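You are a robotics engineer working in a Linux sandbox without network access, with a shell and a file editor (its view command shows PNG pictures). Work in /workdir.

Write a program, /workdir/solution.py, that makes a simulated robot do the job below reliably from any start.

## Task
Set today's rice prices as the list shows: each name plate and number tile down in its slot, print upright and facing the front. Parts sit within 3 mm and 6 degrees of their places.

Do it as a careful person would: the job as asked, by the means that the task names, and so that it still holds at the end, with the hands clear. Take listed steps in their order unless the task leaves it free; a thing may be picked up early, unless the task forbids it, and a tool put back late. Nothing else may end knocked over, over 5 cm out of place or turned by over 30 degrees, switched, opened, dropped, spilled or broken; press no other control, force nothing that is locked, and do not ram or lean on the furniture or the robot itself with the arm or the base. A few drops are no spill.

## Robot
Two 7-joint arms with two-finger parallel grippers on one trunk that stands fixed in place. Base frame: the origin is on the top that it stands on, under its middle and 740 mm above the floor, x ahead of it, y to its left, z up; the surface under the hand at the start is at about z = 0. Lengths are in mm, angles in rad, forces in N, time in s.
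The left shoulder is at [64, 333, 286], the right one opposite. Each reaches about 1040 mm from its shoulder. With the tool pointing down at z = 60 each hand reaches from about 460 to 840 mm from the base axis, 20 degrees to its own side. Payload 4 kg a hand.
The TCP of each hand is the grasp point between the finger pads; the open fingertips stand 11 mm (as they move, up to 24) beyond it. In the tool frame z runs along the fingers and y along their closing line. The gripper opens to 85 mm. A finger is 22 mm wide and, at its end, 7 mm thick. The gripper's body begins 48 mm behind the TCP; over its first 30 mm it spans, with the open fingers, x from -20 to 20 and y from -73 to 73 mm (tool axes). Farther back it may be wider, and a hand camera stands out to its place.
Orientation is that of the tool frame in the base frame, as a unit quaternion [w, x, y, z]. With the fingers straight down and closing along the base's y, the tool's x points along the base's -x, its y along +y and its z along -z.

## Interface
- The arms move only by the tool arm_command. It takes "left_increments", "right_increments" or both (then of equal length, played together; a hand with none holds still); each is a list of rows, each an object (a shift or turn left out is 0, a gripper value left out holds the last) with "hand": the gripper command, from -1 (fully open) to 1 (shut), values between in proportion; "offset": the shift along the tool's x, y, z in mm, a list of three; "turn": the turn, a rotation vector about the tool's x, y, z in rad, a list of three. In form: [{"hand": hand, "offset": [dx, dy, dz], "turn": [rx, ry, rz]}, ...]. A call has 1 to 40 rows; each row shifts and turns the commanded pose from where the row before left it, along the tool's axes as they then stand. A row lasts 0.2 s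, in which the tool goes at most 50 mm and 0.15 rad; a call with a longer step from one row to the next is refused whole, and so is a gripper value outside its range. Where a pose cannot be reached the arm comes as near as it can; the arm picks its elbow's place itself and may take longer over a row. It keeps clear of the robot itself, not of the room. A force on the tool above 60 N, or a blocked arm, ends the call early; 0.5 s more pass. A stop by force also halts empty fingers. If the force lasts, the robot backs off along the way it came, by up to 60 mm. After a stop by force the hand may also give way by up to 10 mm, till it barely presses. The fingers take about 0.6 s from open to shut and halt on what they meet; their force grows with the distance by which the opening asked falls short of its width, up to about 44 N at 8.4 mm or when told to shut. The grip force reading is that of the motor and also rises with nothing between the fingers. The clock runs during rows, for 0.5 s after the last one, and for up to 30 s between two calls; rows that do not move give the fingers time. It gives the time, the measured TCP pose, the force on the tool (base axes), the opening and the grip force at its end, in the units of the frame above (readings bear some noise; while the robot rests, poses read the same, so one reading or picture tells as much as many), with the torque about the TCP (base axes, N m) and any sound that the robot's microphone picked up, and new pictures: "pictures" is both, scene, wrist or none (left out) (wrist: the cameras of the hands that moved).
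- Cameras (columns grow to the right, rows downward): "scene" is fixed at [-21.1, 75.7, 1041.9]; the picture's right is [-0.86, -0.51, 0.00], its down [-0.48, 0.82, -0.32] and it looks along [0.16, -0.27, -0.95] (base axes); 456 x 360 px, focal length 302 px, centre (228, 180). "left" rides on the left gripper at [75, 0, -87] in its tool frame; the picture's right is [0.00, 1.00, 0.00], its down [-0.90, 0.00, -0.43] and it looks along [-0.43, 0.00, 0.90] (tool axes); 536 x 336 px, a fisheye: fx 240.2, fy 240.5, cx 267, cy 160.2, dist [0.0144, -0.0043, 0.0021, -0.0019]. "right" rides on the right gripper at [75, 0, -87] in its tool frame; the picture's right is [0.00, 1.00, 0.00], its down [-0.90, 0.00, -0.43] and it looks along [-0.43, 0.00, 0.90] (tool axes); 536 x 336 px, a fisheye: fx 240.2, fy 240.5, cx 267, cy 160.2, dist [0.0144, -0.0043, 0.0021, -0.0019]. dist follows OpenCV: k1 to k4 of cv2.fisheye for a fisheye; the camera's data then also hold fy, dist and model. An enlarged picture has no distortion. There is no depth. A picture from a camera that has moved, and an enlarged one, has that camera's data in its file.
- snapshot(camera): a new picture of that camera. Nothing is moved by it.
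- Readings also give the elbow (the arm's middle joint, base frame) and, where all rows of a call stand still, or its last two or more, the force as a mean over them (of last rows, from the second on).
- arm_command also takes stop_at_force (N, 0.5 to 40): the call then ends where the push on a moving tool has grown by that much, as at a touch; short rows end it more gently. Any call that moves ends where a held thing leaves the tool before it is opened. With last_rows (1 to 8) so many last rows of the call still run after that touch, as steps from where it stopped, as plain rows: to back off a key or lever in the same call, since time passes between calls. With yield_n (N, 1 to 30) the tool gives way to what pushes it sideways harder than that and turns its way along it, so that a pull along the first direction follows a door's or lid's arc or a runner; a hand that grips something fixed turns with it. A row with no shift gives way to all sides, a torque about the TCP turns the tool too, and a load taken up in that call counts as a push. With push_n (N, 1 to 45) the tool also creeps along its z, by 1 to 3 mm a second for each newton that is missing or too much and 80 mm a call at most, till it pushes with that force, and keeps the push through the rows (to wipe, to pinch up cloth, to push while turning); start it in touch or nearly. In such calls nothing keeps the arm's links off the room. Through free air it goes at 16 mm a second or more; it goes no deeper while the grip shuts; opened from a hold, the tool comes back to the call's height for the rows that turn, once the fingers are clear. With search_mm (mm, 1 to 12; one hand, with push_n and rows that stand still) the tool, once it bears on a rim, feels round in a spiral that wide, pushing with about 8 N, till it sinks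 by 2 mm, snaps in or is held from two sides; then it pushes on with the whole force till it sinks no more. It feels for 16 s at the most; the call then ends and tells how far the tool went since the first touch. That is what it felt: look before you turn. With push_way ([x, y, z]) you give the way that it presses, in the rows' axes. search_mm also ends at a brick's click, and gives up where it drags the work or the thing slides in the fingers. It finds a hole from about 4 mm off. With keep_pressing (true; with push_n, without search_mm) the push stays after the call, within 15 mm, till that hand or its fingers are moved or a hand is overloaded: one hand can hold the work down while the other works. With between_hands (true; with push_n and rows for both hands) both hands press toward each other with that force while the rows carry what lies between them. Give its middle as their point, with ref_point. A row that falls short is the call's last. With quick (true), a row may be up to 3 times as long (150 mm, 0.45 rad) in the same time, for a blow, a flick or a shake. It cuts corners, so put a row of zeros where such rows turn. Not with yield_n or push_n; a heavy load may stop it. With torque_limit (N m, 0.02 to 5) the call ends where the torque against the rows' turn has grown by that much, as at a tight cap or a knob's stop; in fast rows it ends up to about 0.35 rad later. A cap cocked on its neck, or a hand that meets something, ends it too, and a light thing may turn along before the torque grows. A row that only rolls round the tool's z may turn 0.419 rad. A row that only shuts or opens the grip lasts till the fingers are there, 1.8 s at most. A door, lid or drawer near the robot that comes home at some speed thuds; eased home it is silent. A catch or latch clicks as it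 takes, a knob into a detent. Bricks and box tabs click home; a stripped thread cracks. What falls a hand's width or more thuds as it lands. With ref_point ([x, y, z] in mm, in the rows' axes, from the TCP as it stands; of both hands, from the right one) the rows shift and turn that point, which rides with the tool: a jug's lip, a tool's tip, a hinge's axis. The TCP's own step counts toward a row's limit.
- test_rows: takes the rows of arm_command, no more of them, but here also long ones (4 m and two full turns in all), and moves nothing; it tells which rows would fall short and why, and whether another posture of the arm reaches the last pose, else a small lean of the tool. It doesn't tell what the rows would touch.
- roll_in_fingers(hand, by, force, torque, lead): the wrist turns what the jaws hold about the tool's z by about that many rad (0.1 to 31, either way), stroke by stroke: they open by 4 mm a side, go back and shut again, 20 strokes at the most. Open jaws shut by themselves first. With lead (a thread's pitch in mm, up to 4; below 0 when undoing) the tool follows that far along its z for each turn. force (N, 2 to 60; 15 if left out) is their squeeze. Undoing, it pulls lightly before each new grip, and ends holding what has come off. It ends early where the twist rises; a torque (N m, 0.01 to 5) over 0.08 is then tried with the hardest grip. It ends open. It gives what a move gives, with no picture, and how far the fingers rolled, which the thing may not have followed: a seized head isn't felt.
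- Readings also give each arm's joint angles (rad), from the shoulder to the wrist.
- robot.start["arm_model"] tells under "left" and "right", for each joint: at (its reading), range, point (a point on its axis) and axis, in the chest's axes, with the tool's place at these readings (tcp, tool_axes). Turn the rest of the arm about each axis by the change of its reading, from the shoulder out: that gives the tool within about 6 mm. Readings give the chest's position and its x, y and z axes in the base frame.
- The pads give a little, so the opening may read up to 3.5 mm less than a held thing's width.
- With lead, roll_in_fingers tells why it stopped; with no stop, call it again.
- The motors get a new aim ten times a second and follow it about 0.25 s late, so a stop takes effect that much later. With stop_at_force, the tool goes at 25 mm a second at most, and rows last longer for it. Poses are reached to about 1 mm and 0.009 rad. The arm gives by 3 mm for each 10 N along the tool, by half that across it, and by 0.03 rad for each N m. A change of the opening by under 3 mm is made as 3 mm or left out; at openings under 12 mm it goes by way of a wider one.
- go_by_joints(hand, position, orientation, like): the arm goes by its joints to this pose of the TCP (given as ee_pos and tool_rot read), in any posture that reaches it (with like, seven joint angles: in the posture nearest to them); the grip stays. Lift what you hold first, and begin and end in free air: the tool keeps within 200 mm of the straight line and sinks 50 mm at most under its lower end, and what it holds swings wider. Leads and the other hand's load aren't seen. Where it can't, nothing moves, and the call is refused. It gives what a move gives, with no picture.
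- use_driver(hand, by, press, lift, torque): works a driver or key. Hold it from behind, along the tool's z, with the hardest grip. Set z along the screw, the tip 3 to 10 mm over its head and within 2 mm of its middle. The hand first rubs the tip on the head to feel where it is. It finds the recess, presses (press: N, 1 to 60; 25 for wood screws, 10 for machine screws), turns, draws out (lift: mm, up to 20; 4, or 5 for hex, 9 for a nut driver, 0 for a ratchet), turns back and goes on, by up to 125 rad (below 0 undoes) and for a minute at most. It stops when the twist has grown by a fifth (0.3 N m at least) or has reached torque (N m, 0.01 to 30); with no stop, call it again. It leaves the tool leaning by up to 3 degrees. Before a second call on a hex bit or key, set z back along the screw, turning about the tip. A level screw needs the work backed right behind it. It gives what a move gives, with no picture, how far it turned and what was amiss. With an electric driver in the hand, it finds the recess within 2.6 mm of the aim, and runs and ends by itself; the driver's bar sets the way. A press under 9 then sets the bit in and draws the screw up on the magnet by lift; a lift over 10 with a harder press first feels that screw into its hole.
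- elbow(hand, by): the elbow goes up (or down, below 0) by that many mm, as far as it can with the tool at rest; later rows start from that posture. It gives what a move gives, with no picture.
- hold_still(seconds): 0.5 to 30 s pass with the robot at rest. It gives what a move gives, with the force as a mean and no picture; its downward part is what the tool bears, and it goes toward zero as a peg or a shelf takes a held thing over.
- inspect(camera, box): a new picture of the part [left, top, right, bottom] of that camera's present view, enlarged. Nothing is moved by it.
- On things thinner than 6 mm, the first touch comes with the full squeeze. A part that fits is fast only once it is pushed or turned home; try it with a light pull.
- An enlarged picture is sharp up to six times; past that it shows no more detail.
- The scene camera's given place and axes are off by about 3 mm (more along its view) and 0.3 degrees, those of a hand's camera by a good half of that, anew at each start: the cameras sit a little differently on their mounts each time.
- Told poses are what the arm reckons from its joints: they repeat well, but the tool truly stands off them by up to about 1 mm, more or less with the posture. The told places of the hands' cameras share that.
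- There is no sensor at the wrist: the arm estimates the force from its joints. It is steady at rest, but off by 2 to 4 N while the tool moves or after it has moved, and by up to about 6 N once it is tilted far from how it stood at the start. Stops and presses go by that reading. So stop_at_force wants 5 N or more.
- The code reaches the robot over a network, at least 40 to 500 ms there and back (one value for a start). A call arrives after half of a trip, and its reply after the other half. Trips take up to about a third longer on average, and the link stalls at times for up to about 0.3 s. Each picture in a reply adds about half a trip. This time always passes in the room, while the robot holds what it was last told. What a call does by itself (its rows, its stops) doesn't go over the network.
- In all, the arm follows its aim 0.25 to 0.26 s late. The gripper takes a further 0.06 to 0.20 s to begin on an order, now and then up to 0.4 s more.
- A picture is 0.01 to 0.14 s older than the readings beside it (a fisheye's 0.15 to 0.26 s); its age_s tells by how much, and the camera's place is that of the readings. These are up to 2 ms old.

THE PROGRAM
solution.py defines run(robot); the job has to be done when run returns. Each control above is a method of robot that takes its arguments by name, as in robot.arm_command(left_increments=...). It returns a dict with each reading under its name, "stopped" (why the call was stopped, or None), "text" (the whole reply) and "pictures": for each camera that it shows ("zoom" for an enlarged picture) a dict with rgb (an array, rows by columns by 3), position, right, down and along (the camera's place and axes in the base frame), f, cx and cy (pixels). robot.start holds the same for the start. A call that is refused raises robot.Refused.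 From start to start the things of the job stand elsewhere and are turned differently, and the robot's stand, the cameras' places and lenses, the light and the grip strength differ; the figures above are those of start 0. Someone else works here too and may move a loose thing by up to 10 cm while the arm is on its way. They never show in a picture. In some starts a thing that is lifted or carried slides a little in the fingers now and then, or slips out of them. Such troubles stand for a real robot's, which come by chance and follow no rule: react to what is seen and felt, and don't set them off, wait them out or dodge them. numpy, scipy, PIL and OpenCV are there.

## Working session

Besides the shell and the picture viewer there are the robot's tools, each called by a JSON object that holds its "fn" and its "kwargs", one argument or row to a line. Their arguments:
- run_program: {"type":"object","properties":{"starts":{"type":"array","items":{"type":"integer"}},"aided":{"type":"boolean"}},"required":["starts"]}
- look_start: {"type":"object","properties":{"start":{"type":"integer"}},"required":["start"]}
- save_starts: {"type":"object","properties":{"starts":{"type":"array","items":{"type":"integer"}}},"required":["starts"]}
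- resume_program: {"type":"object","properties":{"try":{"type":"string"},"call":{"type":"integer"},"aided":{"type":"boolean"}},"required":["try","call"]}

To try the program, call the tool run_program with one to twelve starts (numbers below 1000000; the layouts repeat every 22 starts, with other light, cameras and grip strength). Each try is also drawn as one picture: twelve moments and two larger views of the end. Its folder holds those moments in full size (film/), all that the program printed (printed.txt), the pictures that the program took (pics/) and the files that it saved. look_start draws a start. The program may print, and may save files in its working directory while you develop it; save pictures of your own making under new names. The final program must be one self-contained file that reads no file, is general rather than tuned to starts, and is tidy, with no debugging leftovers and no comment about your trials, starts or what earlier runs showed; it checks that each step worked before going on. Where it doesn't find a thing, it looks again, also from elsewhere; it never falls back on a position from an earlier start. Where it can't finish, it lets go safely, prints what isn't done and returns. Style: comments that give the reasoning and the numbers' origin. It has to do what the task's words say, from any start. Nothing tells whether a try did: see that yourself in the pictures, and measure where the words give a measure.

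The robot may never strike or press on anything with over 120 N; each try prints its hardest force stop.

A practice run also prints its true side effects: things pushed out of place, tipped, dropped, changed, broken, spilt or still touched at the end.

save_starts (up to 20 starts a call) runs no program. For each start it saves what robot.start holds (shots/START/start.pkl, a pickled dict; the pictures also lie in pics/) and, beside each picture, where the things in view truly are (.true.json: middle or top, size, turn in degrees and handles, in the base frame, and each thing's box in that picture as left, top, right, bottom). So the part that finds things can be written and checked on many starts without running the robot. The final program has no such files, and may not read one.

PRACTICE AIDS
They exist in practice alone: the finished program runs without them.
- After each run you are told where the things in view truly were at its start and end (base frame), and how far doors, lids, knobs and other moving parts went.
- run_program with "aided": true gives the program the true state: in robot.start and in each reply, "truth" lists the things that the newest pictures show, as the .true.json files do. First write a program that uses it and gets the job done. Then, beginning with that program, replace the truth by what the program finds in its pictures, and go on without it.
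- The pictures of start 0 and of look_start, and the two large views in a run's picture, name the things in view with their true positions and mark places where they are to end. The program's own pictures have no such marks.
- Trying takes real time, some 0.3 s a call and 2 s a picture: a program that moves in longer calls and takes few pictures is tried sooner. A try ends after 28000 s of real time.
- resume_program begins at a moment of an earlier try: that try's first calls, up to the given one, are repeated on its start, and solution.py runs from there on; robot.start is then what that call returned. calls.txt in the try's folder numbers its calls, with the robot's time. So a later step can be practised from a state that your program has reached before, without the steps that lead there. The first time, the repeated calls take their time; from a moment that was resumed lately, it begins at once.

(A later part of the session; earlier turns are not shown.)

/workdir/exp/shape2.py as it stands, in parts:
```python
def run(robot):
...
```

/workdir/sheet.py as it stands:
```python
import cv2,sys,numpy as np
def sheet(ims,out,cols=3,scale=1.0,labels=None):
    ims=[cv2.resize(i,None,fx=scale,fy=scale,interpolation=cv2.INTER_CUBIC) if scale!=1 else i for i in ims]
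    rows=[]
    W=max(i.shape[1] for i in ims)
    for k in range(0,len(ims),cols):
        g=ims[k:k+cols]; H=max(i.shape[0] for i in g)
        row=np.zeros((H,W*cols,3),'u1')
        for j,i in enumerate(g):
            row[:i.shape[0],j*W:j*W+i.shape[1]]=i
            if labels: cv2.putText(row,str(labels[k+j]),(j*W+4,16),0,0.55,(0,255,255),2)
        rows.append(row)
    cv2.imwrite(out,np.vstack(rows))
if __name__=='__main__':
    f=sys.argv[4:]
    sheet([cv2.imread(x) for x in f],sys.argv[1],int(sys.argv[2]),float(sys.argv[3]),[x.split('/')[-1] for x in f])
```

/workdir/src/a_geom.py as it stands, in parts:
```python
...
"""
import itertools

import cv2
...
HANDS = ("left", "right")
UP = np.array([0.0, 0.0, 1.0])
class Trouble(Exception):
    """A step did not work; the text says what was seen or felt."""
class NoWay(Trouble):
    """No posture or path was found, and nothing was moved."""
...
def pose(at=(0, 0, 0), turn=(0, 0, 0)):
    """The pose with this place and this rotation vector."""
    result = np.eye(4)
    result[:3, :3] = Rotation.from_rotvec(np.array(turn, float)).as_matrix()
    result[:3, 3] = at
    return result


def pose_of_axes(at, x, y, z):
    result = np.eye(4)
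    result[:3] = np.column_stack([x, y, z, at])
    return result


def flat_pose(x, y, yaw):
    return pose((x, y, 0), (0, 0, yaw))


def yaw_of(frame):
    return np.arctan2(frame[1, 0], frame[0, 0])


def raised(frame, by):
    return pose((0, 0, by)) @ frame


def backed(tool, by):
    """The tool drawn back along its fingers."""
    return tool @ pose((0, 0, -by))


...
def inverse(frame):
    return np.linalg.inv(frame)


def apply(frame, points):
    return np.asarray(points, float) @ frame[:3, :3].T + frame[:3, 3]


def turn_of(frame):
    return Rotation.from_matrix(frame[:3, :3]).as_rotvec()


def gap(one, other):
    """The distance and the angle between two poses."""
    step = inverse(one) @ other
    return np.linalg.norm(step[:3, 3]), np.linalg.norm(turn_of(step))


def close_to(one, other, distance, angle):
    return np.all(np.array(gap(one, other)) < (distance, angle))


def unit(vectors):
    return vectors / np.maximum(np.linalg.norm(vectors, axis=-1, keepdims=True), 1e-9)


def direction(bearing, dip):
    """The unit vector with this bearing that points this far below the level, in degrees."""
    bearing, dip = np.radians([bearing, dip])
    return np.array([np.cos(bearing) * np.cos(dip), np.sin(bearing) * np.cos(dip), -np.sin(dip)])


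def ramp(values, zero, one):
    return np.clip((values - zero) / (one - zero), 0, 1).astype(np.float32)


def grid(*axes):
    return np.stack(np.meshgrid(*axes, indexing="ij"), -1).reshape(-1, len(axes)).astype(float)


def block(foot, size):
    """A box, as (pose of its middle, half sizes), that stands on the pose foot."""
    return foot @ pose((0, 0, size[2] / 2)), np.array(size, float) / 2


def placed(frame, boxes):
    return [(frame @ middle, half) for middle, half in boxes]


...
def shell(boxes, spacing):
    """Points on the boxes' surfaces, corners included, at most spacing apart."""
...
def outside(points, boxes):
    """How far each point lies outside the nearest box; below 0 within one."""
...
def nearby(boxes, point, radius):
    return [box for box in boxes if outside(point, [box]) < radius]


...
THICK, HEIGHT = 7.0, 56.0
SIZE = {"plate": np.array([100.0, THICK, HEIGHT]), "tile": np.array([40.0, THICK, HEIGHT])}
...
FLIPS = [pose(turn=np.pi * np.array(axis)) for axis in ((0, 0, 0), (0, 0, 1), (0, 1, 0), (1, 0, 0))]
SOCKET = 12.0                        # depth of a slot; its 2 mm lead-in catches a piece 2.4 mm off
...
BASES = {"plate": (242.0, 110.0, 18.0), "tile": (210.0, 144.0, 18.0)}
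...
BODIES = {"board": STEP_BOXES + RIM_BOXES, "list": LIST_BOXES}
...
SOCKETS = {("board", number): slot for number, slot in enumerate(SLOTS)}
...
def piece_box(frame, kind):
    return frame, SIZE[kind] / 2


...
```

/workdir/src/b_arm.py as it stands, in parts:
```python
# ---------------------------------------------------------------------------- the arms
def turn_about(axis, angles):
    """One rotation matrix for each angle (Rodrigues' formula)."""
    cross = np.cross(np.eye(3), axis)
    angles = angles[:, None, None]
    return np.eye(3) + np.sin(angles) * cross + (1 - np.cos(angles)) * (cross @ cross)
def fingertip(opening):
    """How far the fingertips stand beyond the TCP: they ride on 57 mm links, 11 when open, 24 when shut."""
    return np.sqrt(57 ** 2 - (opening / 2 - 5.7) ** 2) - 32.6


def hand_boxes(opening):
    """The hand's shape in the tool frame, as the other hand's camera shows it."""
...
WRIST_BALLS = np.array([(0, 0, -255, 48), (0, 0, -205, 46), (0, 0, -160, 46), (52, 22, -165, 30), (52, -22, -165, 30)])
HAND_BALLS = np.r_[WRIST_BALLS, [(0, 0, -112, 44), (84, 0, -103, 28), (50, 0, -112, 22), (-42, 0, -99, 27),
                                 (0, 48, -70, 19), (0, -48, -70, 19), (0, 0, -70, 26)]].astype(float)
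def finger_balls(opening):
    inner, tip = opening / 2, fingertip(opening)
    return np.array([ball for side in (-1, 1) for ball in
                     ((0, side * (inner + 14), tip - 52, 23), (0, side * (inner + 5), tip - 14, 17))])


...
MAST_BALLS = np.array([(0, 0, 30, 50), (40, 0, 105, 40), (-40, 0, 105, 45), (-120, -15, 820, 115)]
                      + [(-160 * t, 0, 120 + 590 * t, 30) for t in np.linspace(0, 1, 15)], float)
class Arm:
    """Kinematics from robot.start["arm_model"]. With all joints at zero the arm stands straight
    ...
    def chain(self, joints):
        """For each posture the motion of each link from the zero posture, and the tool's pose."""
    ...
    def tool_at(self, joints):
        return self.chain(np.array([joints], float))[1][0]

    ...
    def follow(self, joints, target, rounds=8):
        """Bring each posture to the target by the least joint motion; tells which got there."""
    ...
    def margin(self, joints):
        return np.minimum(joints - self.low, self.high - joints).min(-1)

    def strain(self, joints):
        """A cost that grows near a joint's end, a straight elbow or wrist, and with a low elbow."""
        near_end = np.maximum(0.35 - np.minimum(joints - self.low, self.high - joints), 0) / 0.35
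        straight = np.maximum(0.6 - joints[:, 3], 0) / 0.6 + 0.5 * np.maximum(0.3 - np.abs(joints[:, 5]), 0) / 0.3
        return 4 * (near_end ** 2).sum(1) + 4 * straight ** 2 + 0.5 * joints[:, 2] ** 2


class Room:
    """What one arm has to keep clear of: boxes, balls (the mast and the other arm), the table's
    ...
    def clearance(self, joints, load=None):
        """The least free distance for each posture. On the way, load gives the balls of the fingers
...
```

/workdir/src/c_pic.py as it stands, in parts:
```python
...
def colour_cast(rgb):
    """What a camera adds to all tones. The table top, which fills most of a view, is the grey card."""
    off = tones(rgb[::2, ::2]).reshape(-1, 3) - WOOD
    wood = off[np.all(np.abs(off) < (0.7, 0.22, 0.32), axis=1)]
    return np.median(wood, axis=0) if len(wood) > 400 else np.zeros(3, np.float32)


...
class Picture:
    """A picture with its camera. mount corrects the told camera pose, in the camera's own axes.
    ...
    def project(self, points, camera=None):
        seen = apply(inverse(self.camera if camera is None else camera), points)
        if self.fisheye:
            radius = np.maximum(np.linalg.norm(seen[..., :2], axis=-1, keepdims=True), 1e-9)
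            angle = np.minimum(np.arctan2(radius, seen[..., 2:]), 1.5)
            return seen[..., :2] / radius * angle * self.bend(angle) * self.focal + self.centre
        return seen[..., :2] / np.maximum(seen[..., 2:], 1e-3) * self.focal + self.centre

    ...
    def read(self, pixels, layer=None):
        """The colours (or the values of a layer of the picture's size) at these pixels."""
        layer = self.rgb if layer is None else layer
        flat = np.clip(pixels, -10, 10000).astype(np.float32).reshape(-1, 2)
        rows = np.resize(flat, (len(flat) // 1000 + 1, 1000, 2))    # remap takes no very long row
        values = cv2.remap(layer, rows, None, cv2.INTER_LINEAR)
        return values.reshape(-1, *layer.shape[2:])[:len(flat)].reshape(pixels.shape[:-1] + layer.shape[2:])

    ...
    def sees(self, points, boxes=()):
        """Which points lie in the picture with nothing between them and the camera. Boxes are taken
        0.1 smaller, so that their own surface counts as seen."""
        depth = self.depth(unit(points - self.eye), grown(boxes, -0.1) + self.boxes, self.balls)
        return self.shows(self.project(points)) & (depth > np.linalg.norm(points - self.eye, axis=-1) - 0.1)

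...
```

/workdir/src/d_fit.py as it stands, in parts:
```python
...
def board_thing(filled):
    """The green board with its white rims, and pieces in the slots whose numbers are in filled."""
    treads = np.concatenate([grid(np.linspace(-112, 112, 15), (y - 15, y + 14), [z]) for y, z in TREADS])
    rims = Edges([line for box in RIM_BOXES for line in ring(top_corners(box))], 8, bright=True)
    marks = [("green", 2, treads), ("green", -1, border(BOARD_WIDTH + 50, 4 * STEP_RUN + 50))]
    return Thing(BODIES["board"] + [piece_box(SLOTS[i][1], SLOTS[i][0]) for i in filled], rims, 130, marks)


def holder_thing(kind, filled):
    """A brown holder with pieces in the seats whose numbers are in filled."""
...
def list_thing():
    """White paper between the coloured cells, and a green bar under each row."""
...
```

```bash
cd /workdir && cat > src/f_body.py <<'EOF'
# ---------------------------------------------------------------------------- the robot's controls
def other_hand(hand):
    return HANDS[1 - HANDS.index(hand)]


class Body:
    """The robot's moves and cameras, and its newest readings."""

    def __init__(self, robot):
        self.robot, self.reading = robot, dict(robot.start)
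        self.arms = {hand: Arm(hand, robot.start) for hand in HANDS}
        pictures = robot.start["pictures"]
        self.cast = {camera: colour_cast(data["rgb"]) for camera, data in pictures.items()}
        self.mount = {camera: np.eye(4) for camera in pictures}
        self.lens = {hand: Picture(pictures[hand]) for hand in HANDS}
        self.eye = {hand: inverse(self.tool(hand)) @ self.lens[hand].told for hand in HANDS}

    def call(self, control, **arguments):
        try:
            reply = getattr(self.robot, control)(**arguments)
        except self.robot.Refused as refusal:
            raise Trouble(f"{control} was refused: {refusal}") from refusal
        self.reading.update(reply)
        return reply

    def tool(self, hand):
        turn = Rotation.from_quat(np.roll(self.reading[f"{hand}_tool_rot"], -1))
        return pose(self.reading[f"{hand}_ee_pos"], turn.as_rotvec())

    def joints(self, hand):
        return np.array(self.reading[f"{hand}_joint angles"], float)

    def opening(self, hand):
        return min(self.reading[f"{hand}_gripper_width"], WIDE)

    def arm_balls(self, hand, joints, tool_balls):
        middles, radii = self.arms[hand].balls(joints[None], tool_balls)
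        return np.r_[np.c_[middles[0], radii], self.arms[hand].column]

    def rows(self, hand, rows, **options):
        return self.call("arm_command", **{f"{hand}_increments": rows}, **options)["stopped"]

    def glide(self, hand, *targets, speed=100.0, rest=0, **options):
        """Go straight from pose to pose, then stand for rest rows. Returns why it stopped, or None."""
        rows, now = [], self.tool(hand)
        for target in targets:
            shift, turn = target[:3, 3] - now[:3, 3], turn_of(inverse(now) @ target)
            count = int(max(np.linalg.norm(shift) / (0.2 * speed), np.linalg.norm(turn) / 0.1)) + 1
            for k in range(count):
                axes = (now @ pose(turn=turn * k / count))[:3, :3]
                rows.append({"offset": (shift @ axes / count).tolist(), "turn": (turn / count).tolist()})
            now = target
        rows += [{}] * rest
        for first in range(0, len(rows), 40):
            stopped = self.rows(hand, rows[first:first + 40], **options)
            if stopped:
                return stopped
        return None

    def reach(self, hand, *targets, within=4.0):
        """Glide through free air, and make good what the arm misses the last pose by."""
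        for _ in range(3):
            stopped = self.glide(hand, *targets, rest=1)
            if stopped:
                raise Trouble(f"the {hand} hand was {stopped}")
            targets = targets[-1:]
            distance, angle = gap(self.tool(hand), targets[0])
            if distance + 50 * angle < within:    # a piece's foot is about 50 from the TCP
                return
        if distance + 50 * angle > within + 1.5:
            raise Trouble(f"the {hand} hand stays {distance:.1f} mm and {angle:.3f} rad off its aim")

    def feel(self, hand, target):
        """Go slowly to the target or till a touch; returns how far short the tool is. 10 N is twice
        the force reading's drift and half of what it takes to slide a piece in the fingers."""
        self.glide(hand, target, speed=20, stop_at_force=10)
        return gap(self.tool(hand), target)[0]

    def set_opening(self, hand, width):
        if abs(self.opening(hand) - width) > 3:
            self.rows(hand, [{"hand": 1 - 2 * width / WIDE}, {}])

    def swing(self, hand, joints):
        """One move by the joints; returns why it stopped, or None. The control wants the tool near the
        straight line (200 aside, 50 below), so a move that bulges by half of that is made in halves."""
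        arm, begin = self.arms[hand], self.joints(hand)
        track = arm.chain(np.linspace(begin, joints, 13))[1][:, :3, 3]
        bulge = np.linalg.norm(track - np.linspace(track[0], track[-1], 13), axis=1).max()
        if bulge > 100 or track[:, 2].min() < track[[0, -1], 2].min() - 25:
            return self.swing(hand, (begin + joints) / 2) or self.swing(hand, joints)
        target = arm.tool_at(joints)
        quaternion = np.roll(Rotation.from_matrix(target[:3, :3]).as_quat(), 1)
        return self.call("go_by_joints", hand=hand, position=target[:3, 3].tolist(),
                         orientation=quaternion.tolist(), like=joints.tolist())["stopped"]

    def picture(self, camera, data):
        """The picture with the robot's shape, less the camera's own housing. The balls fit loosely
        in places, so they are taken 8 larger."""
        boxes = [box for hand in HANDS for box in placed(self.tool(hand), hand_boxes(self.opening(hand)))
                 if outside(np.array(data["position"]), [box]) > 10]
        balls = np.concatenate([MAST_BALLS] + [self.arm_balls(hand, self.joints(hand), WRIST_BALLS) for hand in HANDS])
        return Picture(data, self.mount[camera], self.cast[camera], boxes, balls + (0, 0, 0, 8))

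    def snapshot(self, camera):
        return self.picture(camera, self.call("snapshot", camera=camera)["pictures"][camera])

    def zoom(self, hand, points):
        """An enlarged picture of these points. It is a flat projection, which stretches badly
        beyond about 45 degrees (190 px) from the lens's axis, so the box stays within that."""
        lens = self.lens[hand]
        low, high = np.maximum(lens.centre - 190, 0), np.minimum(lens.centre + 190, lens.size)
        pixels = np.clip(lens.project(points, self.tool(hand) @ self.eye[hand] @ self.mount[hand]), low, high)
        middle = (pixels.min(0) + pixels.max(0)) / 2
        half = np.maximum(pixels.max(0) - middle + 4, 45)    # 45 makes it six times as large
        box = np.r_[np.maximum(middle - half, 0), np.minimum(middle + half, lens.size)].astype(int).tolist()
        return self.picture(hand, self.call("inspect", camera=hand, box=box)["pictures"]["zoom"])


EOF
python3 - <<'EOF'
import re
p='/workdir/src/b_arm.py'; s=open(p).read()
s=s.replace('''# ---------------------------------------------------------------------------- the arms
def turn_about''','''# ---------------------------------------------------------------------------- the arms
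WIDE = 85.0    # the gripper's full opening


def turn_about''')
open(p,'w').write(s)
p='/workdir/src/a_geom.py'; s=open(p).read()
s=s.replace("import itertools\n","import functools\nimport itertools\n")
open(p,'w').write(s)
EOF
cat > src/g_grips.py <<'EOF'
# ---------------------------------------------------------------------------- grips
# A grip is the tool's pose in the piece's frame.
PAD = 37.0    # the pads' length; they are 22 wide


def pinched(kind, grip):
    """The piece's size between the fingers."""
    return SIZE[kind][np.abs(grip[:3, 1]).argmax()]


def gape(kind, grip):
    """The opening with which to come and go: 7 to spare on each side, and clear of the next row."""
    return pinched(kind, grip) + 14


@functools.cache
def hand_shell(opening):
    """Points on the hand, close enough together that no piece fits between them."""
    return shell(hand_boxes(opening), THICK - 0.5)


def hand_gap(tool, opening, boxes, backs):
    """The least distance of the hand from the boxes, with the hand drawn back by each of backs."""
    boxes = nearby(placed(inverse(tool), boxes), np.array([0, 0, -80.0 - max(backs) / 2]), 150 + max(backs) / 2)
    return min(outside(hand_shell(opening) - back * UP, boxes).min() for back in backs)


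@functools.cache
def grips(kind):
    """All ways to pinch a piece, as (cost, grip), the firmest first."""
    size, axes, found = SIZE[kind], np.eye(3), []

    def add(cost, point, closing, way, beyond):
        """The fingers point along way and end so far beyond the point."""
        grip = pose_of_axes(point + (beyond - fingertip(size @ closing)) * way, np.cross(closing, way), closing, way)
        if hand_gap(grip, gape(kind, grip), [piece_box(np.eye(4), kind)], [0]) > 3:
            found.extend((cost, flip @ grip) for flip in FLIPS)

    # By the faces, from the top or from an end. With the pads' middle 14 under the top, the fingertips
    # stay 11 above the socket. A shallow grip serves where there is no room for that.
    for edge, along in ((2, 0), (0, 2)):
        spare = size[along] / 2 - 14
        for offset, depth, tilt in itertools.product((0, -spare, spare), (14, -2), np.radians(np.arange(-60, 61, 10))):
            way = np.sin(tilt) * axes[along] - np.cos(tilt) * axes[edge]
            cost = 0.3 * (edge == 0) + abs(offset) / 20 + 2.5 * (depth < 0) + tilt ** 2
            if depth > 0 or abs(tilt) < 0.6:
                add(cost, (size[edge] / 2 - depth) * axes[edge] + offset * axes[along], axes[1], way, PAD / 2)
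    # By the edges, from a face or, leaning more, from an end. On a piece that lies flat the fingertips'
    # lower corner stops 1 above the table.
    for across, along in ((0, 2), (2, 0))[size[0] > WIDE:]:
        spare = size[along] / 2 - 14
        for offset, tilt in itertools.product((0, -spare, spare), np.radians(np.arange(-90, 91, 15))):
            way = np.sin(tilt) * axes[along] + np.cos(tilt) * axes[1]
            add(3 + abs(offset) / 40, offset * axes[along], axes[across], way, 12)
            if abs(tilt) < 0.8:
                beyond = (THICK / 2 - 1 - 11 * abs(np.sin(tilt))) / np.cos(tilt)
                add(3.5 + abs(offset) / 40 + 3 * abs(tilt), offset * axes[along], axes[across], way, beyond)
    return sorted(found, key=lambda option: option[0])


def hands_gap(kind, one, other):
    """How near two hands come while each, open, comes to or leaves the piece that the other holds."""
    return min(hand_gap(moving, gape(kind, moving), placed(holding, hand_boxes(pinched(kind, holding))), (0, 20, 50))
               for moving, holding in ((one, other), (other, one)))


EOF
cat > src/h_world.py <<'EOF'
# ---------------------------------------------------------------------------- what stands where
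class Piece:
    """A plate or tile. It is in a socket, or in a hand, or else at frame: exactly, or if lost, roughly."""

    def __init__(self, kind, socket):
        self.kind, self.home, self.socket = kind, socket, socket
        self.hand = self.grip = self.frame = None
        self.lost = self.shaky = False               # shaky: the grip has to be measured
        self.against = np.array([0.0, 99, 99, 99])   # the evidence against each of the FLIPS
        self.tone = self.density = None
        self.failed = []                             # tool poses in which it could not be taken

    def __str__(self):
        return f"{self.kind} from seat {self.home[1] + 1}"

    def rest(self, frame, socket=None, lost=False):
        self.frame, self.socket, self.lost = frame, socket, lost
        self.hand, self.grip, self.shaky = None, None, False

    def likely_flips(self):
        """Those that no more than three rows of print speak against, beyond the best."""
        return [flip for flip, against in zip(FLIPS, self.against) if against <= self.against.min() + 3]

    def learn(self, against):
        """Add evidence on the print, and turn the piece's frame to the best of the FLIPS."""
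        best = (self.against + against).argmin()
        self.against = (self.against + against)[np.arange(4) ^ best]    # the half turns combine like bits
        if self.hand:
            self.grip = FLIPS[best] @ self.grip
        else:
            self.frame = self.frame @ FLIPS[best]


class World(Body):
    """The places of all things, and how the arms get about among them."""

    def __init__(self, robot):
        super().__init__(robot)
        self.frames = {}
        self.pieces = [Piece(kind, socket) for socket, (kind, _) in SOCKETS.items() if socket[0] != "board"]
        self.parked, self.blocked = set(), {hand: [] for hand in HANDS}

    def call(self, control, **arguments):
        """Every reply is checked for a piece that has left the fingers, which then close in on nothing."""
        reply = super().call(control, **arguments)
        for piece in self.pieces:
            if piece.hand and "left the tool" in (reply["stopped"] or ""):
                super().call("hold_still", seconds=1.0)
                piece.shaky = True
            if piece.hand and not self.holds(piece.hand, piece.kind, piece.grip):
                piece.rest(self.where(piece), lost=True)
                raise Trouble("it slipped out of the fingers")
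            if piece.hand and "left the tool" in (reply["stopped"] or ""):
                raise Trouble("it slid in the fingers")
        return reply

    def holds(self, hand, kind, grip):
        return -4 < self.opening(hand) - pinched(kind, grip) < 4    # the pads give by up to 3.5

    def seat(self, socket):
        return self.frames[socket[0]] @ SOCKETS[socket][1]

    def where(self, piece):
        if piece.hand:
            return self.tool(piece.hand) @ inverse(piece.grip)
        return self.seat(piece.socket) if piece.socket else piece.frame

    def thing(self, owner):
        filled = [piece.socket[1] for piece in self.pieces if piece.socket and piece.socket[0] == owner]
        if owner in BASES:
            return holder_thing(owner, filled)
        return board_thing(filled) if owner == "board" else list_thing()

    def others(self, but):
        """The pieces whose places are known, but for this one or those that this owner has."""
        return [piece for piece in self.pieces if piece is not but and not piece.lost
                and (not piece.socket or piece.socket[0] in self.frames.keys() - {but})]

    def boxes(self, but=None):
        bodies = [box for owner, frame in self.frames.items() if owner != but for box in placed(frame, BODIES[owner])]
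        return bodies + [piece_box(self.where(piece), piece.kind) for piece in self.others(but)]

    def held(self, hand):
        return next((piece for piece in self.pieces if piece.hand == hand), None)

    def load(self, hand):
        """Balls in the tool frame that cover the fingers and what they hold."""
        balls, piece = finger_balls(self.opening(hand)), self.held(hand)
        if not piece:
            return balls
        half = SIZE[piece.kind] / 2 - 10
        middles = grid(np.linspace(-half[0], half[0], int(half[0] / 10) + 1), [0], (-half[2], half[2]))
        return np.r_[balls, np.c_[apply(inverse(piece.grip), middles), np.full(len(middles), 14)]]

    def bounds(self):
        """The corners of the space to work in. Walls may stand beyond the table, so the arms stay
        near where they began and near the things, and go no farther ahead than the list."""
        ys = [self.arms[hand].shoulder[1] + side * 170 for hand in HANDS for side in (1, -1)]
        ys += [self.robot.start[f"{hand}_ee_pos"][1] + side * 120 for hand in HANDS for side in (1, -1)]
        ys += [self.frames[kind][1, 3] + side * 340 for kind in BASES if kind in self.frames for side in (1, -1)]
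        ys += [piece.frame[1, 3] + side * 110 for piece in self.pieces if piece.frame is not None for side in (1, -1)]
        return np.array([(-300, min(ys)), (self.frames["list"][0, 3] + 100 if "list" in self.frames else 700, max(ys))])

    def room(self, hand, other_joints=None, close=False):
        """The room that this arm has, with the other arm where it is or in the given posture. close
        leaves out the other hand, which the caller checks by its exact shape."""
        other = other_hand(hand)
        balls = self.arm_balls(other, self.joints(other) if other_joints is None else other_joints,
                               WRIST_BALLS if close else np.r_[HAND_BALLS, self.load(other)])
        boxes = self.boxes(but=self.held(hand) or self.held(other))
        if "list" not in self.frames:    # the list, 345 high, may then be anywhere ahead
            boxes.append(block(pose((700, 0, 0)), (960, 3000, 345)))
        return Room(self.arms[hand], boxes, np.r_[balls, MAST_BALLS], self.bounds(), self.blocked[hand])

    def travel(self, hand, joints):
        """Go to a posture by a free way. An arm that meets something notes the place and goes back."""
        self.parked.discard(hand)
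        for before, node in itertools.pairwise(self.room(hand).way(self.joints(hand), joints, self.load(hand))):
            stopped = self.swing(hand, node)
            if stopped:
                self.blocked[hand].append(self.joints(hand))
                self.swing(hand, before)
                raise Trouble(f"the {hand} arm was {stopped}")
        self.call("hold_still", seconds=0.5)    # a picture may be 0.26 s older than its readings

    def best_posture(self, hand, choices, room):
        """Of the choices (cost, tool pose), the posture that is free, easy and near, as (cost, posture)."""
        arm, best = self.arms[hand], (np.inf, None)
        for cost, tool in sorted(choices, key=lambda choice: choice[0]):
            joints = arm.postures(tool) if cost < best[0] else []
            if len(joints):
                free = room.clearance(joints, self.load(hand))
                costs = cost + arm.strain(joints) + 0.3 * np.abs(joints - self.joints(hand)).max(1)
                costs += np.where(free > 25, 30 / np.maximum(free, 25), np.inf)
                if costs.min() < best[0]:
                    best = (costs.min(), joints[costs.argmin()])
        return best

    def park_posture(self, hand):
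        """High up and out to the arm's own side, where the other arm never has to go."""
        if hand in self.parked:
            return self.joints(hand)
        at = self.arms[hand].shoulder + (250, 280 if hand == "left" else -280, 130)
        at[1] = np.clip(at[1], *(self.bounds()[:, 1] + (130, -130)))
        choices = [(back / 40, pose(at - (back, 0, 0), (0, 0, roll)) @ pose(turn=(0, np.pi, 0)))
                   for back in (0, 80) for roll in np.arange(8) * np.pi / 4]
        room = Room(self.arms[hand], self.boxes(but=self.held(hand)), MAST_BALLS, self.bounds(), self.blocked[hand])
        joints = self.best_posture(hand, choices, room)[1]
        return self.joints(hand) if joints is None else joints

    def park(self, hand):
        if hand not in self.parked:
            self.travel(hand, self.park_posture(hand))
            self.parked.add(hand)

    def go(self, hand, joints):
        """Travel with the other arm parked. If this arm is in that one's way, it makes room first."""
        try:
            self.park(other_hand(hand))
        except NoWay:
            self.park(hand)
            self.park(other_hand(hand))
        self.travel(hand, joints)

    def planning_room(self, hand):
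        return self.room(hand, self.park_posture(other_hand(hand)))

    def camera_poses(self, hand, target, way, distance, rolls):
        """Tool poses from which the camera looks at the target along way; rolls are the bearings of the
        picture's right, in degrees. The fingers fill its lower part, so the aim is 12 degrees higher."""
        rights = [direction(roll, 0) for roll in rolls]
        rights = [unit(right - (right @ way) * way) for right in rights if abs(right @ way) < 0.9]
        return [pose_of_axes(target - distance * way, right, np.cross(way, right), way)
                @ pose(turn=(-np.radians(12), 0, 0)) @ inverse(self.eye[hand]) for right in rights]

    def views(self, target, distance, ways, hands=HANDS, rolls=range(0, 360, 45), apart=20):
        """Bring a camera to look at the target, again and again, and yield its hand each time. ways are
        (cost, direction); each view is so many degrees apart from those before it."""
        while True:
            options = []
            for hand in hands:
                choices = [(cost, tool) for cost, way in ways
                           for tool in self.camera_poses(hand, target, way, distance, rolls)]
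                cost, joints = self.best_posture(hand, choices, self.planning_room(hand))
                options.append((cost + (hand in self.parked), hand, joints))
            _, hand, joints = min(options, key=lambda option: option[0])
            if joints is None:
                return
            used = unit(target - (self.arms[hand].tool_at(joints) @ self.eye[hand])[:3, 3])
            ways = [(cost, way) for cost, way in ways if way @ used < np.cos(np.radians(apart))]
            try:
                self.go(hand, joints)
            except NoWay:
                continue
            yield hand


EOF
cat > src/i_plan.py <<'EOF'
# ---------------------------------------------------------------------------- planning
LIFT = 80.0    # a piece lifted by this has its foot 24 above its neighbours' tops


def waiting(tool):
    """The tool drawn back along its fingers, by LIFT upward if it points down. The camera's axis
    crosses the tool's 70 ahead of the TCP, so from here it sees the place well."""
    return backed(tool, LIFT / max(-tool[2, 2], 0.6))


class Choice:
    """A way to do a step: with this hand and grip, at this socket if any, from this waiting posture."""

    def __init__(self, cost=np.inf, hand=None, grip=None, posture=None, socket=None):
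        self.cost, self.hand, self.grip, self.posture, self.socket = cost, hand, grip, posture, socket

    def __bool__(self):
        return self.hand is not None


class Planner:
    """The ways to bring one piece to one socket, with all else standing as it does now."""

    def __init__(self, world, piece, goal):
        self.world, self.piece, self.kind, self.goal = world, piece, piece.kind, goal
        self.boxes = world.boxes(but=piece)
        self.rooms = {hand: world.planning_room(hand) for hand in HANDS}
        self.known = {}

    def access(self, hand, frame, grip):
        """The waiting postures from which the hand can work on the piece in this pose, and their costs."""
        key = (hand, (frame @ grip).tobytes())
        if key not in self.known:
            self.known[key] = self.find_access(hand, frame @ grip, pinched(self.kind, grip), gape(self.kind, grip))
        return self.known[key]

    def find_access(self, hand, tool, shut, wide):
        arm, room, nothing = self.world.arms[hand], self.rooms[hand], (np.zeros((0, 7)), np.zeros(0))
        # The hand comes from above, since unknown things may stand beside it.
        if tool[2, 2] > -0.4 or apply(tool, hand_shell(shut))[:, 2].min() < 0.5:
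            return nothing
        down = arm.postures(tool)
        if not len(down):
            return nothing
        costs, free, good = arm.strain(down), room.clearance(down), np.ones(len(down), bool)
        for target in (raised(tool, LIFT), waiting(tool)):
            joints, there = arm.follow(down, target)
            good &= there & (arm.margin(joints) > 0.03) & (np.abs(joints - down).max(1) < 0.9)
            costs, free = np.maximum(costs, arm.strain(joints)), np.minimum(free, room.clearance(joints))
        good &= free > 4
        if not good.any():
            return nothing
        spare = hand_gap(tool, wide, self.boxes, (0, 12, 35, 70))
        if spare < 0.3 or min(hand_gap(raised(tool, up), shut, self.boxes, [0]) for up in (0, 25, 60)) < 0:
            return nothing
        return joints[good], costs[good] + 12 / free[good] + 3 * ramp(spare, 5, 0) + 4 * (1 + tool[2, 2])

    def at_socket(self, hand, socket, grip):
        return self.access(hand, self.world.seat(socket), grip)

    def is_free(self, socket):
        """Nothing is in the socket or lies across it."""
        way_in = shell([piece_box(raised(self.world.seat(socket), SOCKET + 2), self.kind)], THICK - 0.5)
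        return outside(way_in, self.boxes).min() > 0

    def setting_grips(self):
        """The grips with which the piece can stand upright under the hand."""
        return [(cost, grip) for cost, grip in grips(self.kind) if grip[2, 2] < -0.4 and grip[2, 3] > 0]

    def direct(self, frame, socket, first=False):
        """The cheapest (or the first) way to take the piece from this pose and set it into the socket."""
        best = Choice()
        for (cost, grip), hand in itertools.product(self.setting_grips(), HANDS):
            cost += 0.6 * (hand in self.world.parked) + self.failures(frame @ grip)
            if cost + 0.8 > best.cost:    # no posture costs less than 0.4
                continue
            takes, take_costs = self.access(hand, frame, grip)
            puts, put_costs = self.at_socket(hand, socket, grip) if len(takes) else (takes, None)
            if len(puts):
                costs = cost + take_costs + (put_costs + 0.7 * np.abs(takes[:, None] - puts).max(2)).min(1)
                if costs.min() < best.cost:
                    best = Choice(costs.min(), hand, grip, takes[costs.argmin()])
                if first:
                    break
        return best

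    def failures(self, tool):
        return sum(4 for failed in self.piece.failed if close_to(failed, tool, 12, 0.3))

    def free_sockets(self):
        """The piece's home first, then the others of its kind from near to far."""
        sockets = [socket for socket, (kind, _) in SOCKETS.items() if kind == self.kind and self.is_free(socket)]
        return sorted(sockets, key=lambda socket: (socket != self.piece.home) *
                      gap(self.world.seat(socket), self.world.seat(self.goal))[0])

    def outlets(self):
        """The goal, and then the free sockets from which a fresh grip can take the piece there."""
        yield self.goal
        for socket in self.free_sockets():
            if socket not in (self.goal, self.piece.socket):
                if socket not in self.known:
                    self.known[socket] = self.direct(self.world.seat(socket), self.goal, first=True)
                if self.known[socket]:
                    yield socket

    def setting(self, hand, grip, sockets):
        """The way into the first of the sockets that this hand gets to with this grip."""
        for socket in sockets if grip[2, 3] > 0 else ():
            postures, costs = self.at_socket(hand, socket, grip)
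            if len(costs):
                costs = costs + 0.7 * np.abs(postures - self.world.joints(hand)).max(1)
                return Choice(costs.min(), hand, grip, postures[costs.argmin()], socket)
        return Choice()

    def receiving(self, giver, grip):
        """The grips with which the other hand can take the piece from this one, and then set it down."""
        hand = other_hand(giver)
        for sockets in ([self.goal], list(self.outlets())[1:]):
            for _, other in self.setting_grips():
                if pinched(self.kind, other) == THICK and self.setting(hand, other, sockets) \
                        and hands_gap(self.kind, grip, other) > 4:
                    yield other

    def taking(self):
        """How to pick the piece up: for the goal, for a relay by another socket, or else for the other
        hand to take over, whichever way round the print turns out to be."""
        frame, flips = self.world.where(self.piece), self.piece.likely_flips()
        for socket in self.outlets() if len(flips) == 1 else ():
            best = self.direct(frame, socket)
            if best and (self.piece.socket or best.cost < 12):
                return best
        options = []
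        for (cost, grip), hand in itertools.product(grips(self.kind), HANDS):
            postures, costs = self.access(hand, frame, grip)
            if len(costs):
                cost += costs.min() + self.failures(frame @ grip)
                options.append(Choice(cost, hand, grip, postures[costs.argmin()]))
        options.sort(key=lambda option: option.cost)
        for option in options[:25]:
            if all(self.setting(option.hand, flip @ option.grip, self.outlets())
                   or any(True for _ in self.receiving(option.hand, flip @ option.grip)) for flip in flips):
                return option
        raise NoWay("no grip on it leads to its slot")

    def meeting(self, tool, back):
        """Postures in which the hand that holds the piece offers it, and the other hand waits so far back
        from this pose in the piece's frame. Each arm comes from its own side."""
        world, giver = self.world, self.piece.hand
        taker, tools = other_hand(giver), {giver: self.piece.grip, other_hand(giver): tool}
        wrists = unit(np.array([backed(tools[hand], 200)[:3, 3] for hand in HANDS]))
        leftward = unit(wrists[0] - wrists[1])
        inward = unit(np.cross(leftward, np.cross(leftward, wrists.sum(0) + 1e-3)))
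        own = pose_of_axes((0, 0, 0), inward, leftward, np.cross(inward, leftward))
        # The lower and the nearer the middle, the better; a piece that slips then has less far to fall.
        places = grid((330, 260, 400), (0, -110, 110), (250, 330, 420), (60, 90, 25, -10), (0, -30, 30))
        prices = np.abs(places - places[0]) @ (1 / 200, 1 / 300, 1 / 200, 1 / 100, 1 / 100)
        best = (np.inf, None, None)
        for price, (*at, dip, bearing) in sorted(zip(prices, places.tolist())):
            if price + 3 > best[0]:    # two postures hardly cost less than 3
                break
            frame = pose(at, (0, 0, np.radians(bearing))) @ pose(turn=(0, np.radians(dip), 0)) @ inverse(own)
            if not len(world.arms[taker].postures(frame @ tool)):
                continue
            cost, offer = world.best_posture(giver, [(price, frame @ tools[giver])], self.rooms[giver])
            if cost > best[0] or offer is None:
                continue
            arm, near = world.arms[taker], world.arms[taker].postures(frame @ tool)
            far, there = arm.follow(near, backed(frame @ tool, back))
            free = np.minimum(world.room(taker, offer, close=True).clearance(near, world.load(taker)),
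                              world.room(taker, offer).clearance(far, world.load(taker)) + 10)
            good = there & (arm.margin(far) > 0.05) & (np.abs(far - near).max(1) < 0.9) & (free > 20)
            costs = np.where(good, cost + np.maximum(arm.strain(near), arm.strain(far)) + 30 / np.maximum(free, 20), np.inf)
            if costs.min() < best[0]:
                best = (costs.min(), offer, far[costs.argmin()])
        return best[1:]


EOF
cat > dev.py <<'EOF'
import glob
exec(''.join(open(f).read() for f in sorted(glob.glob('/workdir/src/[a-y]_*.py'))))
import pickle, json, time, sys
from sheet import sheet
np.set_printoptions(suppress=True,precision=2,linewidth=170)
def start(s): return pickle.load(open(f'/workdir/shots/{s}/start.pkl','rb'))
def truth(s):
    T={}
    for c in ['scene','left','right']:
        for t in json.load(open(f'/workdir/shots/{s}/pics/000_{c}.true.json'))['things']: T[(t['name'],tuple(t['centre']))]=t
    T=list(T.values()); o={}
    for t in T:
        if 'eight' in t['name']: o['tile']=flat_pose(*t['centre'][:2],np.radians(t['yaw']))
        if 'list' in t['name']: o['list']=flat_pose(*t['centre'][:2],np.radians(t['yaw']))
    P=[t for t in T if 'rice plate' in t['name']]
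    o['plate']=flat_pose(*np.mean([t['centre'][:2] for t in P],0),np.radians(P[0]['yaw']))
    return o
def xy(F): return np.array([F[0,3],F[1,3],F[2,3],np.degrees(yaw_of(F))])
def draw(p,edges,F,boxes=(),scale=1,im=None,col=(255,0,255)):
    if im is None: im=cv2.resize(p.rgb.astype('u1'),None,fx=scale,fy=scale,interpolation=cv2.INTER_CUBIC)
    P=apply(F,edges.points); ok=p.sees(P,boxes)
    for u in p.project(P[ok]): cv2.circle(im,tuple(np.rint(((u+.5)*scale-.5)*8).astype(int)),6,col,-1,cv2.LINE_AA,3)
    return im
def load_log(run):
    L=pickle.load(open(glob.glob(f'/workdir/runs/{run}/log.pkl')[0],'rb'))
    for e in L:
        d=dict(e['data']); d['rgb']=cv2.imdecode(d['rgb'],1); e['data']=d
    return L
def show(run,idx,out='/workdir/view/a.png',cols=4,scale=0.75):
    L=load_log(run); sheet([L[i]['data']['rgb'][...,::-1] for i in idx],out,cols,scale,idx)
class FakeRobot:
    class Refused(Exception): pass
    def __init__(s,st): s.start=st
def job_at(s,e=None,cls=None):
    j=(cls or globals().get('Job',World))(FakeRobot(start(s%22 if s>21 else s)))
    if e: set_state(j,e)
    return j
def set_state(j,e):
    j.frames=dict(e['frames']); j.reading.update(e['reading'])
    if 'pieces' in e:
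        for p,d in zip(j.pieces,e['pieces']): p.__dict__.update(d)
        j.cast=e['cast']; j.mount=dict(e['mounts'])
    else:
        for p,so in zip(j.pieces,e['sockets']): p.socket=so; p.lost=so is None; p.frame=pose((300,0,0)) if so is None else None
        if e['mount'] is not None: j.mount[e['camera']]=e['mount']
def pic(j,e):
    set_state(j,e); return j.picture(e['camera'],e['data'])
EOF
cat > t20.py <<'EOF'
from dev import *
B=pickle.load(open('boards.pkl','rb'))
print(type(B), list(B.items())[:2] if isinstance(B,dict) else B[:2])
t=time.time()
for k in SIZE: print(k,len(grips(k)),len(hand_shell(21.0)),time.time()-t)
EOF
python3 t20.py; cat t12.py
```

```text
<class 'dict'> [(0, array([[   0.05,    1.  ,    0.  ,  307.53],
       [  -1.  ,    0.05,    0.  , -138.55],
       [   0.  ,    0.  ,    1.  ,   -0.1 ],
       [   0.  ,    0.  ,    0.  ,    1.  ]])), (1, array([[   0.06,    1.  ,    0.  ,  324.27],
       [  -1.  ,    0.06,    0.  , -223.85],
       [   0.  ,    0.  ,    1.  ,    0.13],
       [   0.  ,    0.  ,    0.  ,    1.  ]]))]
from dev import *
import itertools
# per-part residual scan: vary one dimension and see support of the edges concerned, with pose fitted on the pieces alone
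def parts(kind,filled,L,D,top,seat,rend,rside):
    base=block(pose(),(L,D,top))
    socks=[block(pose((*s[:2,3],top)),(WIDTH[kind]+2*rend,THICK+2*rside,seat)) for s in SEATS[kind]]
    pcs=[piece_box(SEATS[kind][i],kind) for i in filled]
    return base,socks,pcs
for kind in ('tile','plate'):
  obs=[]
  for run in ('006_start0','006_start2'):
    L=load_log(run)
    for n,e in enumerate(L):
        if e['camera']=='scene' or kind not in e['frames'] or n<10 or e['pic'].fisheye: continue
        p=e['pic']; F=e['frames'][kind]
        c=p.project(apply(F,[0,0,20]))
        if not (0<c[0]<536 and 0<c[1]<500) or e['opening']<15: continue
        filled=sorted(s[1] for s in e['sockets'] if s and s[0]==kind)
        if len(filled)<2: continue
        base,socks,pcs=parts(kind,filled,*HOLDERS[kind]['size'],20,10,RIM_END,RIM_SIDE)
        E=Edges([l for b in pcs for l in box_lines(b,False)],3)
        B=[base]+socks+pcs
        F=align([p],E,F,B,(4,4,0,0,0,.02),120)
        F2,sup,_=polish([p],E,F,B,(2,2,1,.002,.002,.01))
        print(kind,run,n,xy(F2),round(sup,2))
        if sup>0.45: obs.append((p,F2,filled))
  def score(prm,which):
    tot=0;cnt=0
    for p,F,filled in obs:
        base,socks,pcs=parts(kind,filled,*prm)
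        lines={'basetop':ring(top_corners(base)),'rim':[l for b in socks for l in ring(top_corners(b))],'foot':box_lines(base)[4:]}[which]
        s=Sighting(p,Edges(lines,4),F,placed(F,[base]+socks+pcs),2)
        v=s.support(s.shift(F)); tot+=v.sum(); cnt+=len(v)
    return tot/max(cnt,1)
  L0,D0=HOLDERS[kind]['size']
  res=sorted([(round(score((L0+a,D0+b,t,30-t,RIM_END,RIM_SIDE),'basetop'),3),L0+a,D0+b,t) for a in (-4,-2,0,2) for b in (-4,-2,0,2) for t in (14,16,17,18,19,20)])[::-1][:6]; print(res)
  res=sorted([(round(score((L0,D0,18,t-18,a,b),'rim'),3),t,a,b) for a in (3.6,4.1,4.6,5.1) for b in (3.4,3.9,4.4,4.9) for t in (28,29,30,31,32)])[::-1][:6]; print(res)Traceback (most recent call last):
  File "/workdir/t20.py", line 5, in <module>
    for k in SIZE: print(k,len(grips(k)),len(hand_shell(21.0)),time.time()-t)
                               ~~~~~^^^
  File "<string>", line 1079, in grips
TypeError: slice indices must be integers or None or have an __index__ method
```

```bash
cd /workdir && python3 - <<'EOF'
p='/workdir/src/g_grips.py'; s=open(p).read()
s=s.replace("for across, along in ((0, 2), (2, 0))[size[0] > WIDE:]:","for across, along in [(2, 0)] + ([(0, 2)] if size[0] < WIDE else []):")
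open(p,'w').write(s)
EOF
cat > t20.py <<'EOF'
from dev import *
B=pickle.load(open('boards.pkl','rb'))
t=time.time()
for k in SIZE: print(k,len(grips(k)),len(hand_shell(21.0)),time.time()-t)
def layout(s):
    j=job_at(s); j.frames=truth(s); j.frames['board']=B[s]
    T={}
    for c in ['scene','left','right']:
        for t in json.load(open(f'/workdir/shots/{s}/pics/000_{c}.true.json'))['things']: T[(t['name'],tuple(t['centre']))]=t
    return j
if __name__=='__main__':
  order=[1,5,7,3,6,4,0,10,11,2,12,8]
  for s in map(int,sys.argv[1:]):
    j=layout(s); out=[]; t=time.time()
    rng=np.random.default_rng(s); pl=list(rng.permutation(4)); tl=list(4+rng.permutation(9))
    for slot in range(12):
        piece=j.pieces[(pl if slot%3==0 else tl).pop()]; goal=('board',slot)
        P=Planner(j,piece,goal)
        c=P.direct(j.where(piece),goal); tag=''
        if not c:
            try: c=P.taking(); o=P.setting(c.hand,c.grip,P.outlets()); tag=f'via{o.socket}'
            except NoWay: tag='NONE'
        out.append(f"{c.hand[0]}{c.cost:.1f}/{np.degrees(np.arcsin(c.grip[2,0])):.0f}{tag}" if c else tag)
        piece.socket=goal
    print(s,' '.join(out),f'{time.time()-t:.0f}s',flush=True)
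EOF
export OMP_NUM_THREADS=1 OPENBLAS_NUM_THREADS=1; (timeout 550 python3 t20.py 0 1 2 3 4 5 6 7 8 9 > /tmp/a.txt 2>&1 &) ; timeout 550 python3 t20.py 10 11 12 13 14 15 16 17 18 19 > /tmp/b.txt 2>&1; sleep 5; cat /tmp/a.txt /tmp/b.txt
```

```text
plate 680 3356 0.06071639060974121
tile 960 3356 0.13414573669433594
0 r0.7/10 l3.7/30 l3.5/10 r0.8/0 l3.6/30 l0.8/0 r0.8/0 l1.5/10 l4.3/30 r0.8/0 l1.4/20 l0.6/10 42s
1 l0.7/0 r4.2/30 r6.1/-30 r1.2/10 r2.1/10 r2.4/-10 r0.7/0 r0.8/0 r0.8/0 r0.8/0 r0.8/0 r0.5/0 50s
2 r5.1/40 r0.9/0 r0.6/0 l4.9/-20 r1.4/0 r0.7/0 l2.0/10 l4.0/-20 r0.8/0 l0.7/0 l1.1/-10 r1.1/0 45s
plate 680 3356 0.05832266807556152
tile 960 3356 0.13206219673156738
10 r2.9/-10 l1.9/10 l4.8/40 r0.7/-10 l2.0/10 l4.9/40 l0.7/0 l3.4/30 r3.9/10 r0.7/0 r1.5/10 r2.5/20 69s
11 r1.7/10 l2.2/20 l2.0/20 r1.0/10 r2.3/0 r2.4/10 r0.9/0 r0.9/0 r1.8/10 r0.6/0 r1.1/10 r0.6/0 50s
```

```bash
cd /workdir && export OMP_NUM_THREADS=1 OPENBLAS_NUM_THREADS=1; pkill -f t20.py; python3 -c "
import cProfile,pstats,sys
sys.argv=['t20.py','2']
cProfile.run(open('t20.py').read(),'/tmp/prof')
pstats.Stats('/tmp/prof').sort_stats('cumtime').print_stats(28)
" | cut -c1-150 | tail -40
```

```text
tile 960 3356 0.15322375297546387
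2 r5.1/40 r0.9/0 r0.6/0 l4.9/-20 r1.4/0 r0.7/0 l2.0/10 l4.0/-20 r0.8/0 l0.7/0 l1.1/-10 r1.1/0 55s
Sun Jan  3 13:56:58 2027    /tmp/prof

         35921821 function calls (35902653 primitive calls) in 55.187 seconds

   Ordered by: cumulative time
   List reduced from 2583 to 28 due to restriction <28>

   ncalls  tottime  percall  cumtime  percall filename:lineno(function)
    534/1    0.024    0.000   55.202   55.202 {built-in method builtins.exec}
       12    0.023    0.002   52.293    4.358 <string>:1362(direct)
     1540    0.013    0.000   52.243    0.034 <string>:1322(access)
     1540    0.095    0.000   52.216    0.034 <string>:1329(find_access)
     3139    3.496    0.001   22.708    0.007 <string>:291(follow)
   139335    6.362    0.000   22.044    0.000 <string>:130(outside)
      407    0.001    0.000   16.845    0.041 <string>:1350(at_socket)
   826874   16.536    0.000   16.536    0.000 {method 'reduce' of 'numpy.ufunc' objects}
     3108    0.322    0.000   16.364    0.005 <string>:348(clearance)
    29439    2.166    0.000   14.585    0.000 <string>:268(chain)
     3195    0.026    0.000   14.197    0.004 <string>:1051(hand_gap)
16173/14127    0.009    0.000   13.672    0.001 {built-in method builtins.min}
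     8577    0.120    0.000   12.050    0.001 <string>:1054(<genexpr>)
   206073    2.351    0.000   10.242    0.000 <string>:194(turn_about)
   338290    0.120    0.000    9.948    0.000 {method 'max' of 'numpy.ndarray' objects}
     1732    0.154    0.000    9.753    0.006 <string>:306(postures)
     9324    2.355    0.000    5.669    0.001 <string>:356(between)
     2728    0.008    0.000    4.967    0.002 <string>:1346(<genexpr>)
       12    0.000    0.000    2.308    0.192 <string>:1316(__init__)
       24    0.001    0.000    2.306    0.096 <string>:1260(planning_room)
       24    0.002    0.000    2.288    0.095 <string>:1234(park_posture)
       24    0.005    0.000    2.277    0.095 <string>:1221(best_posture)
```

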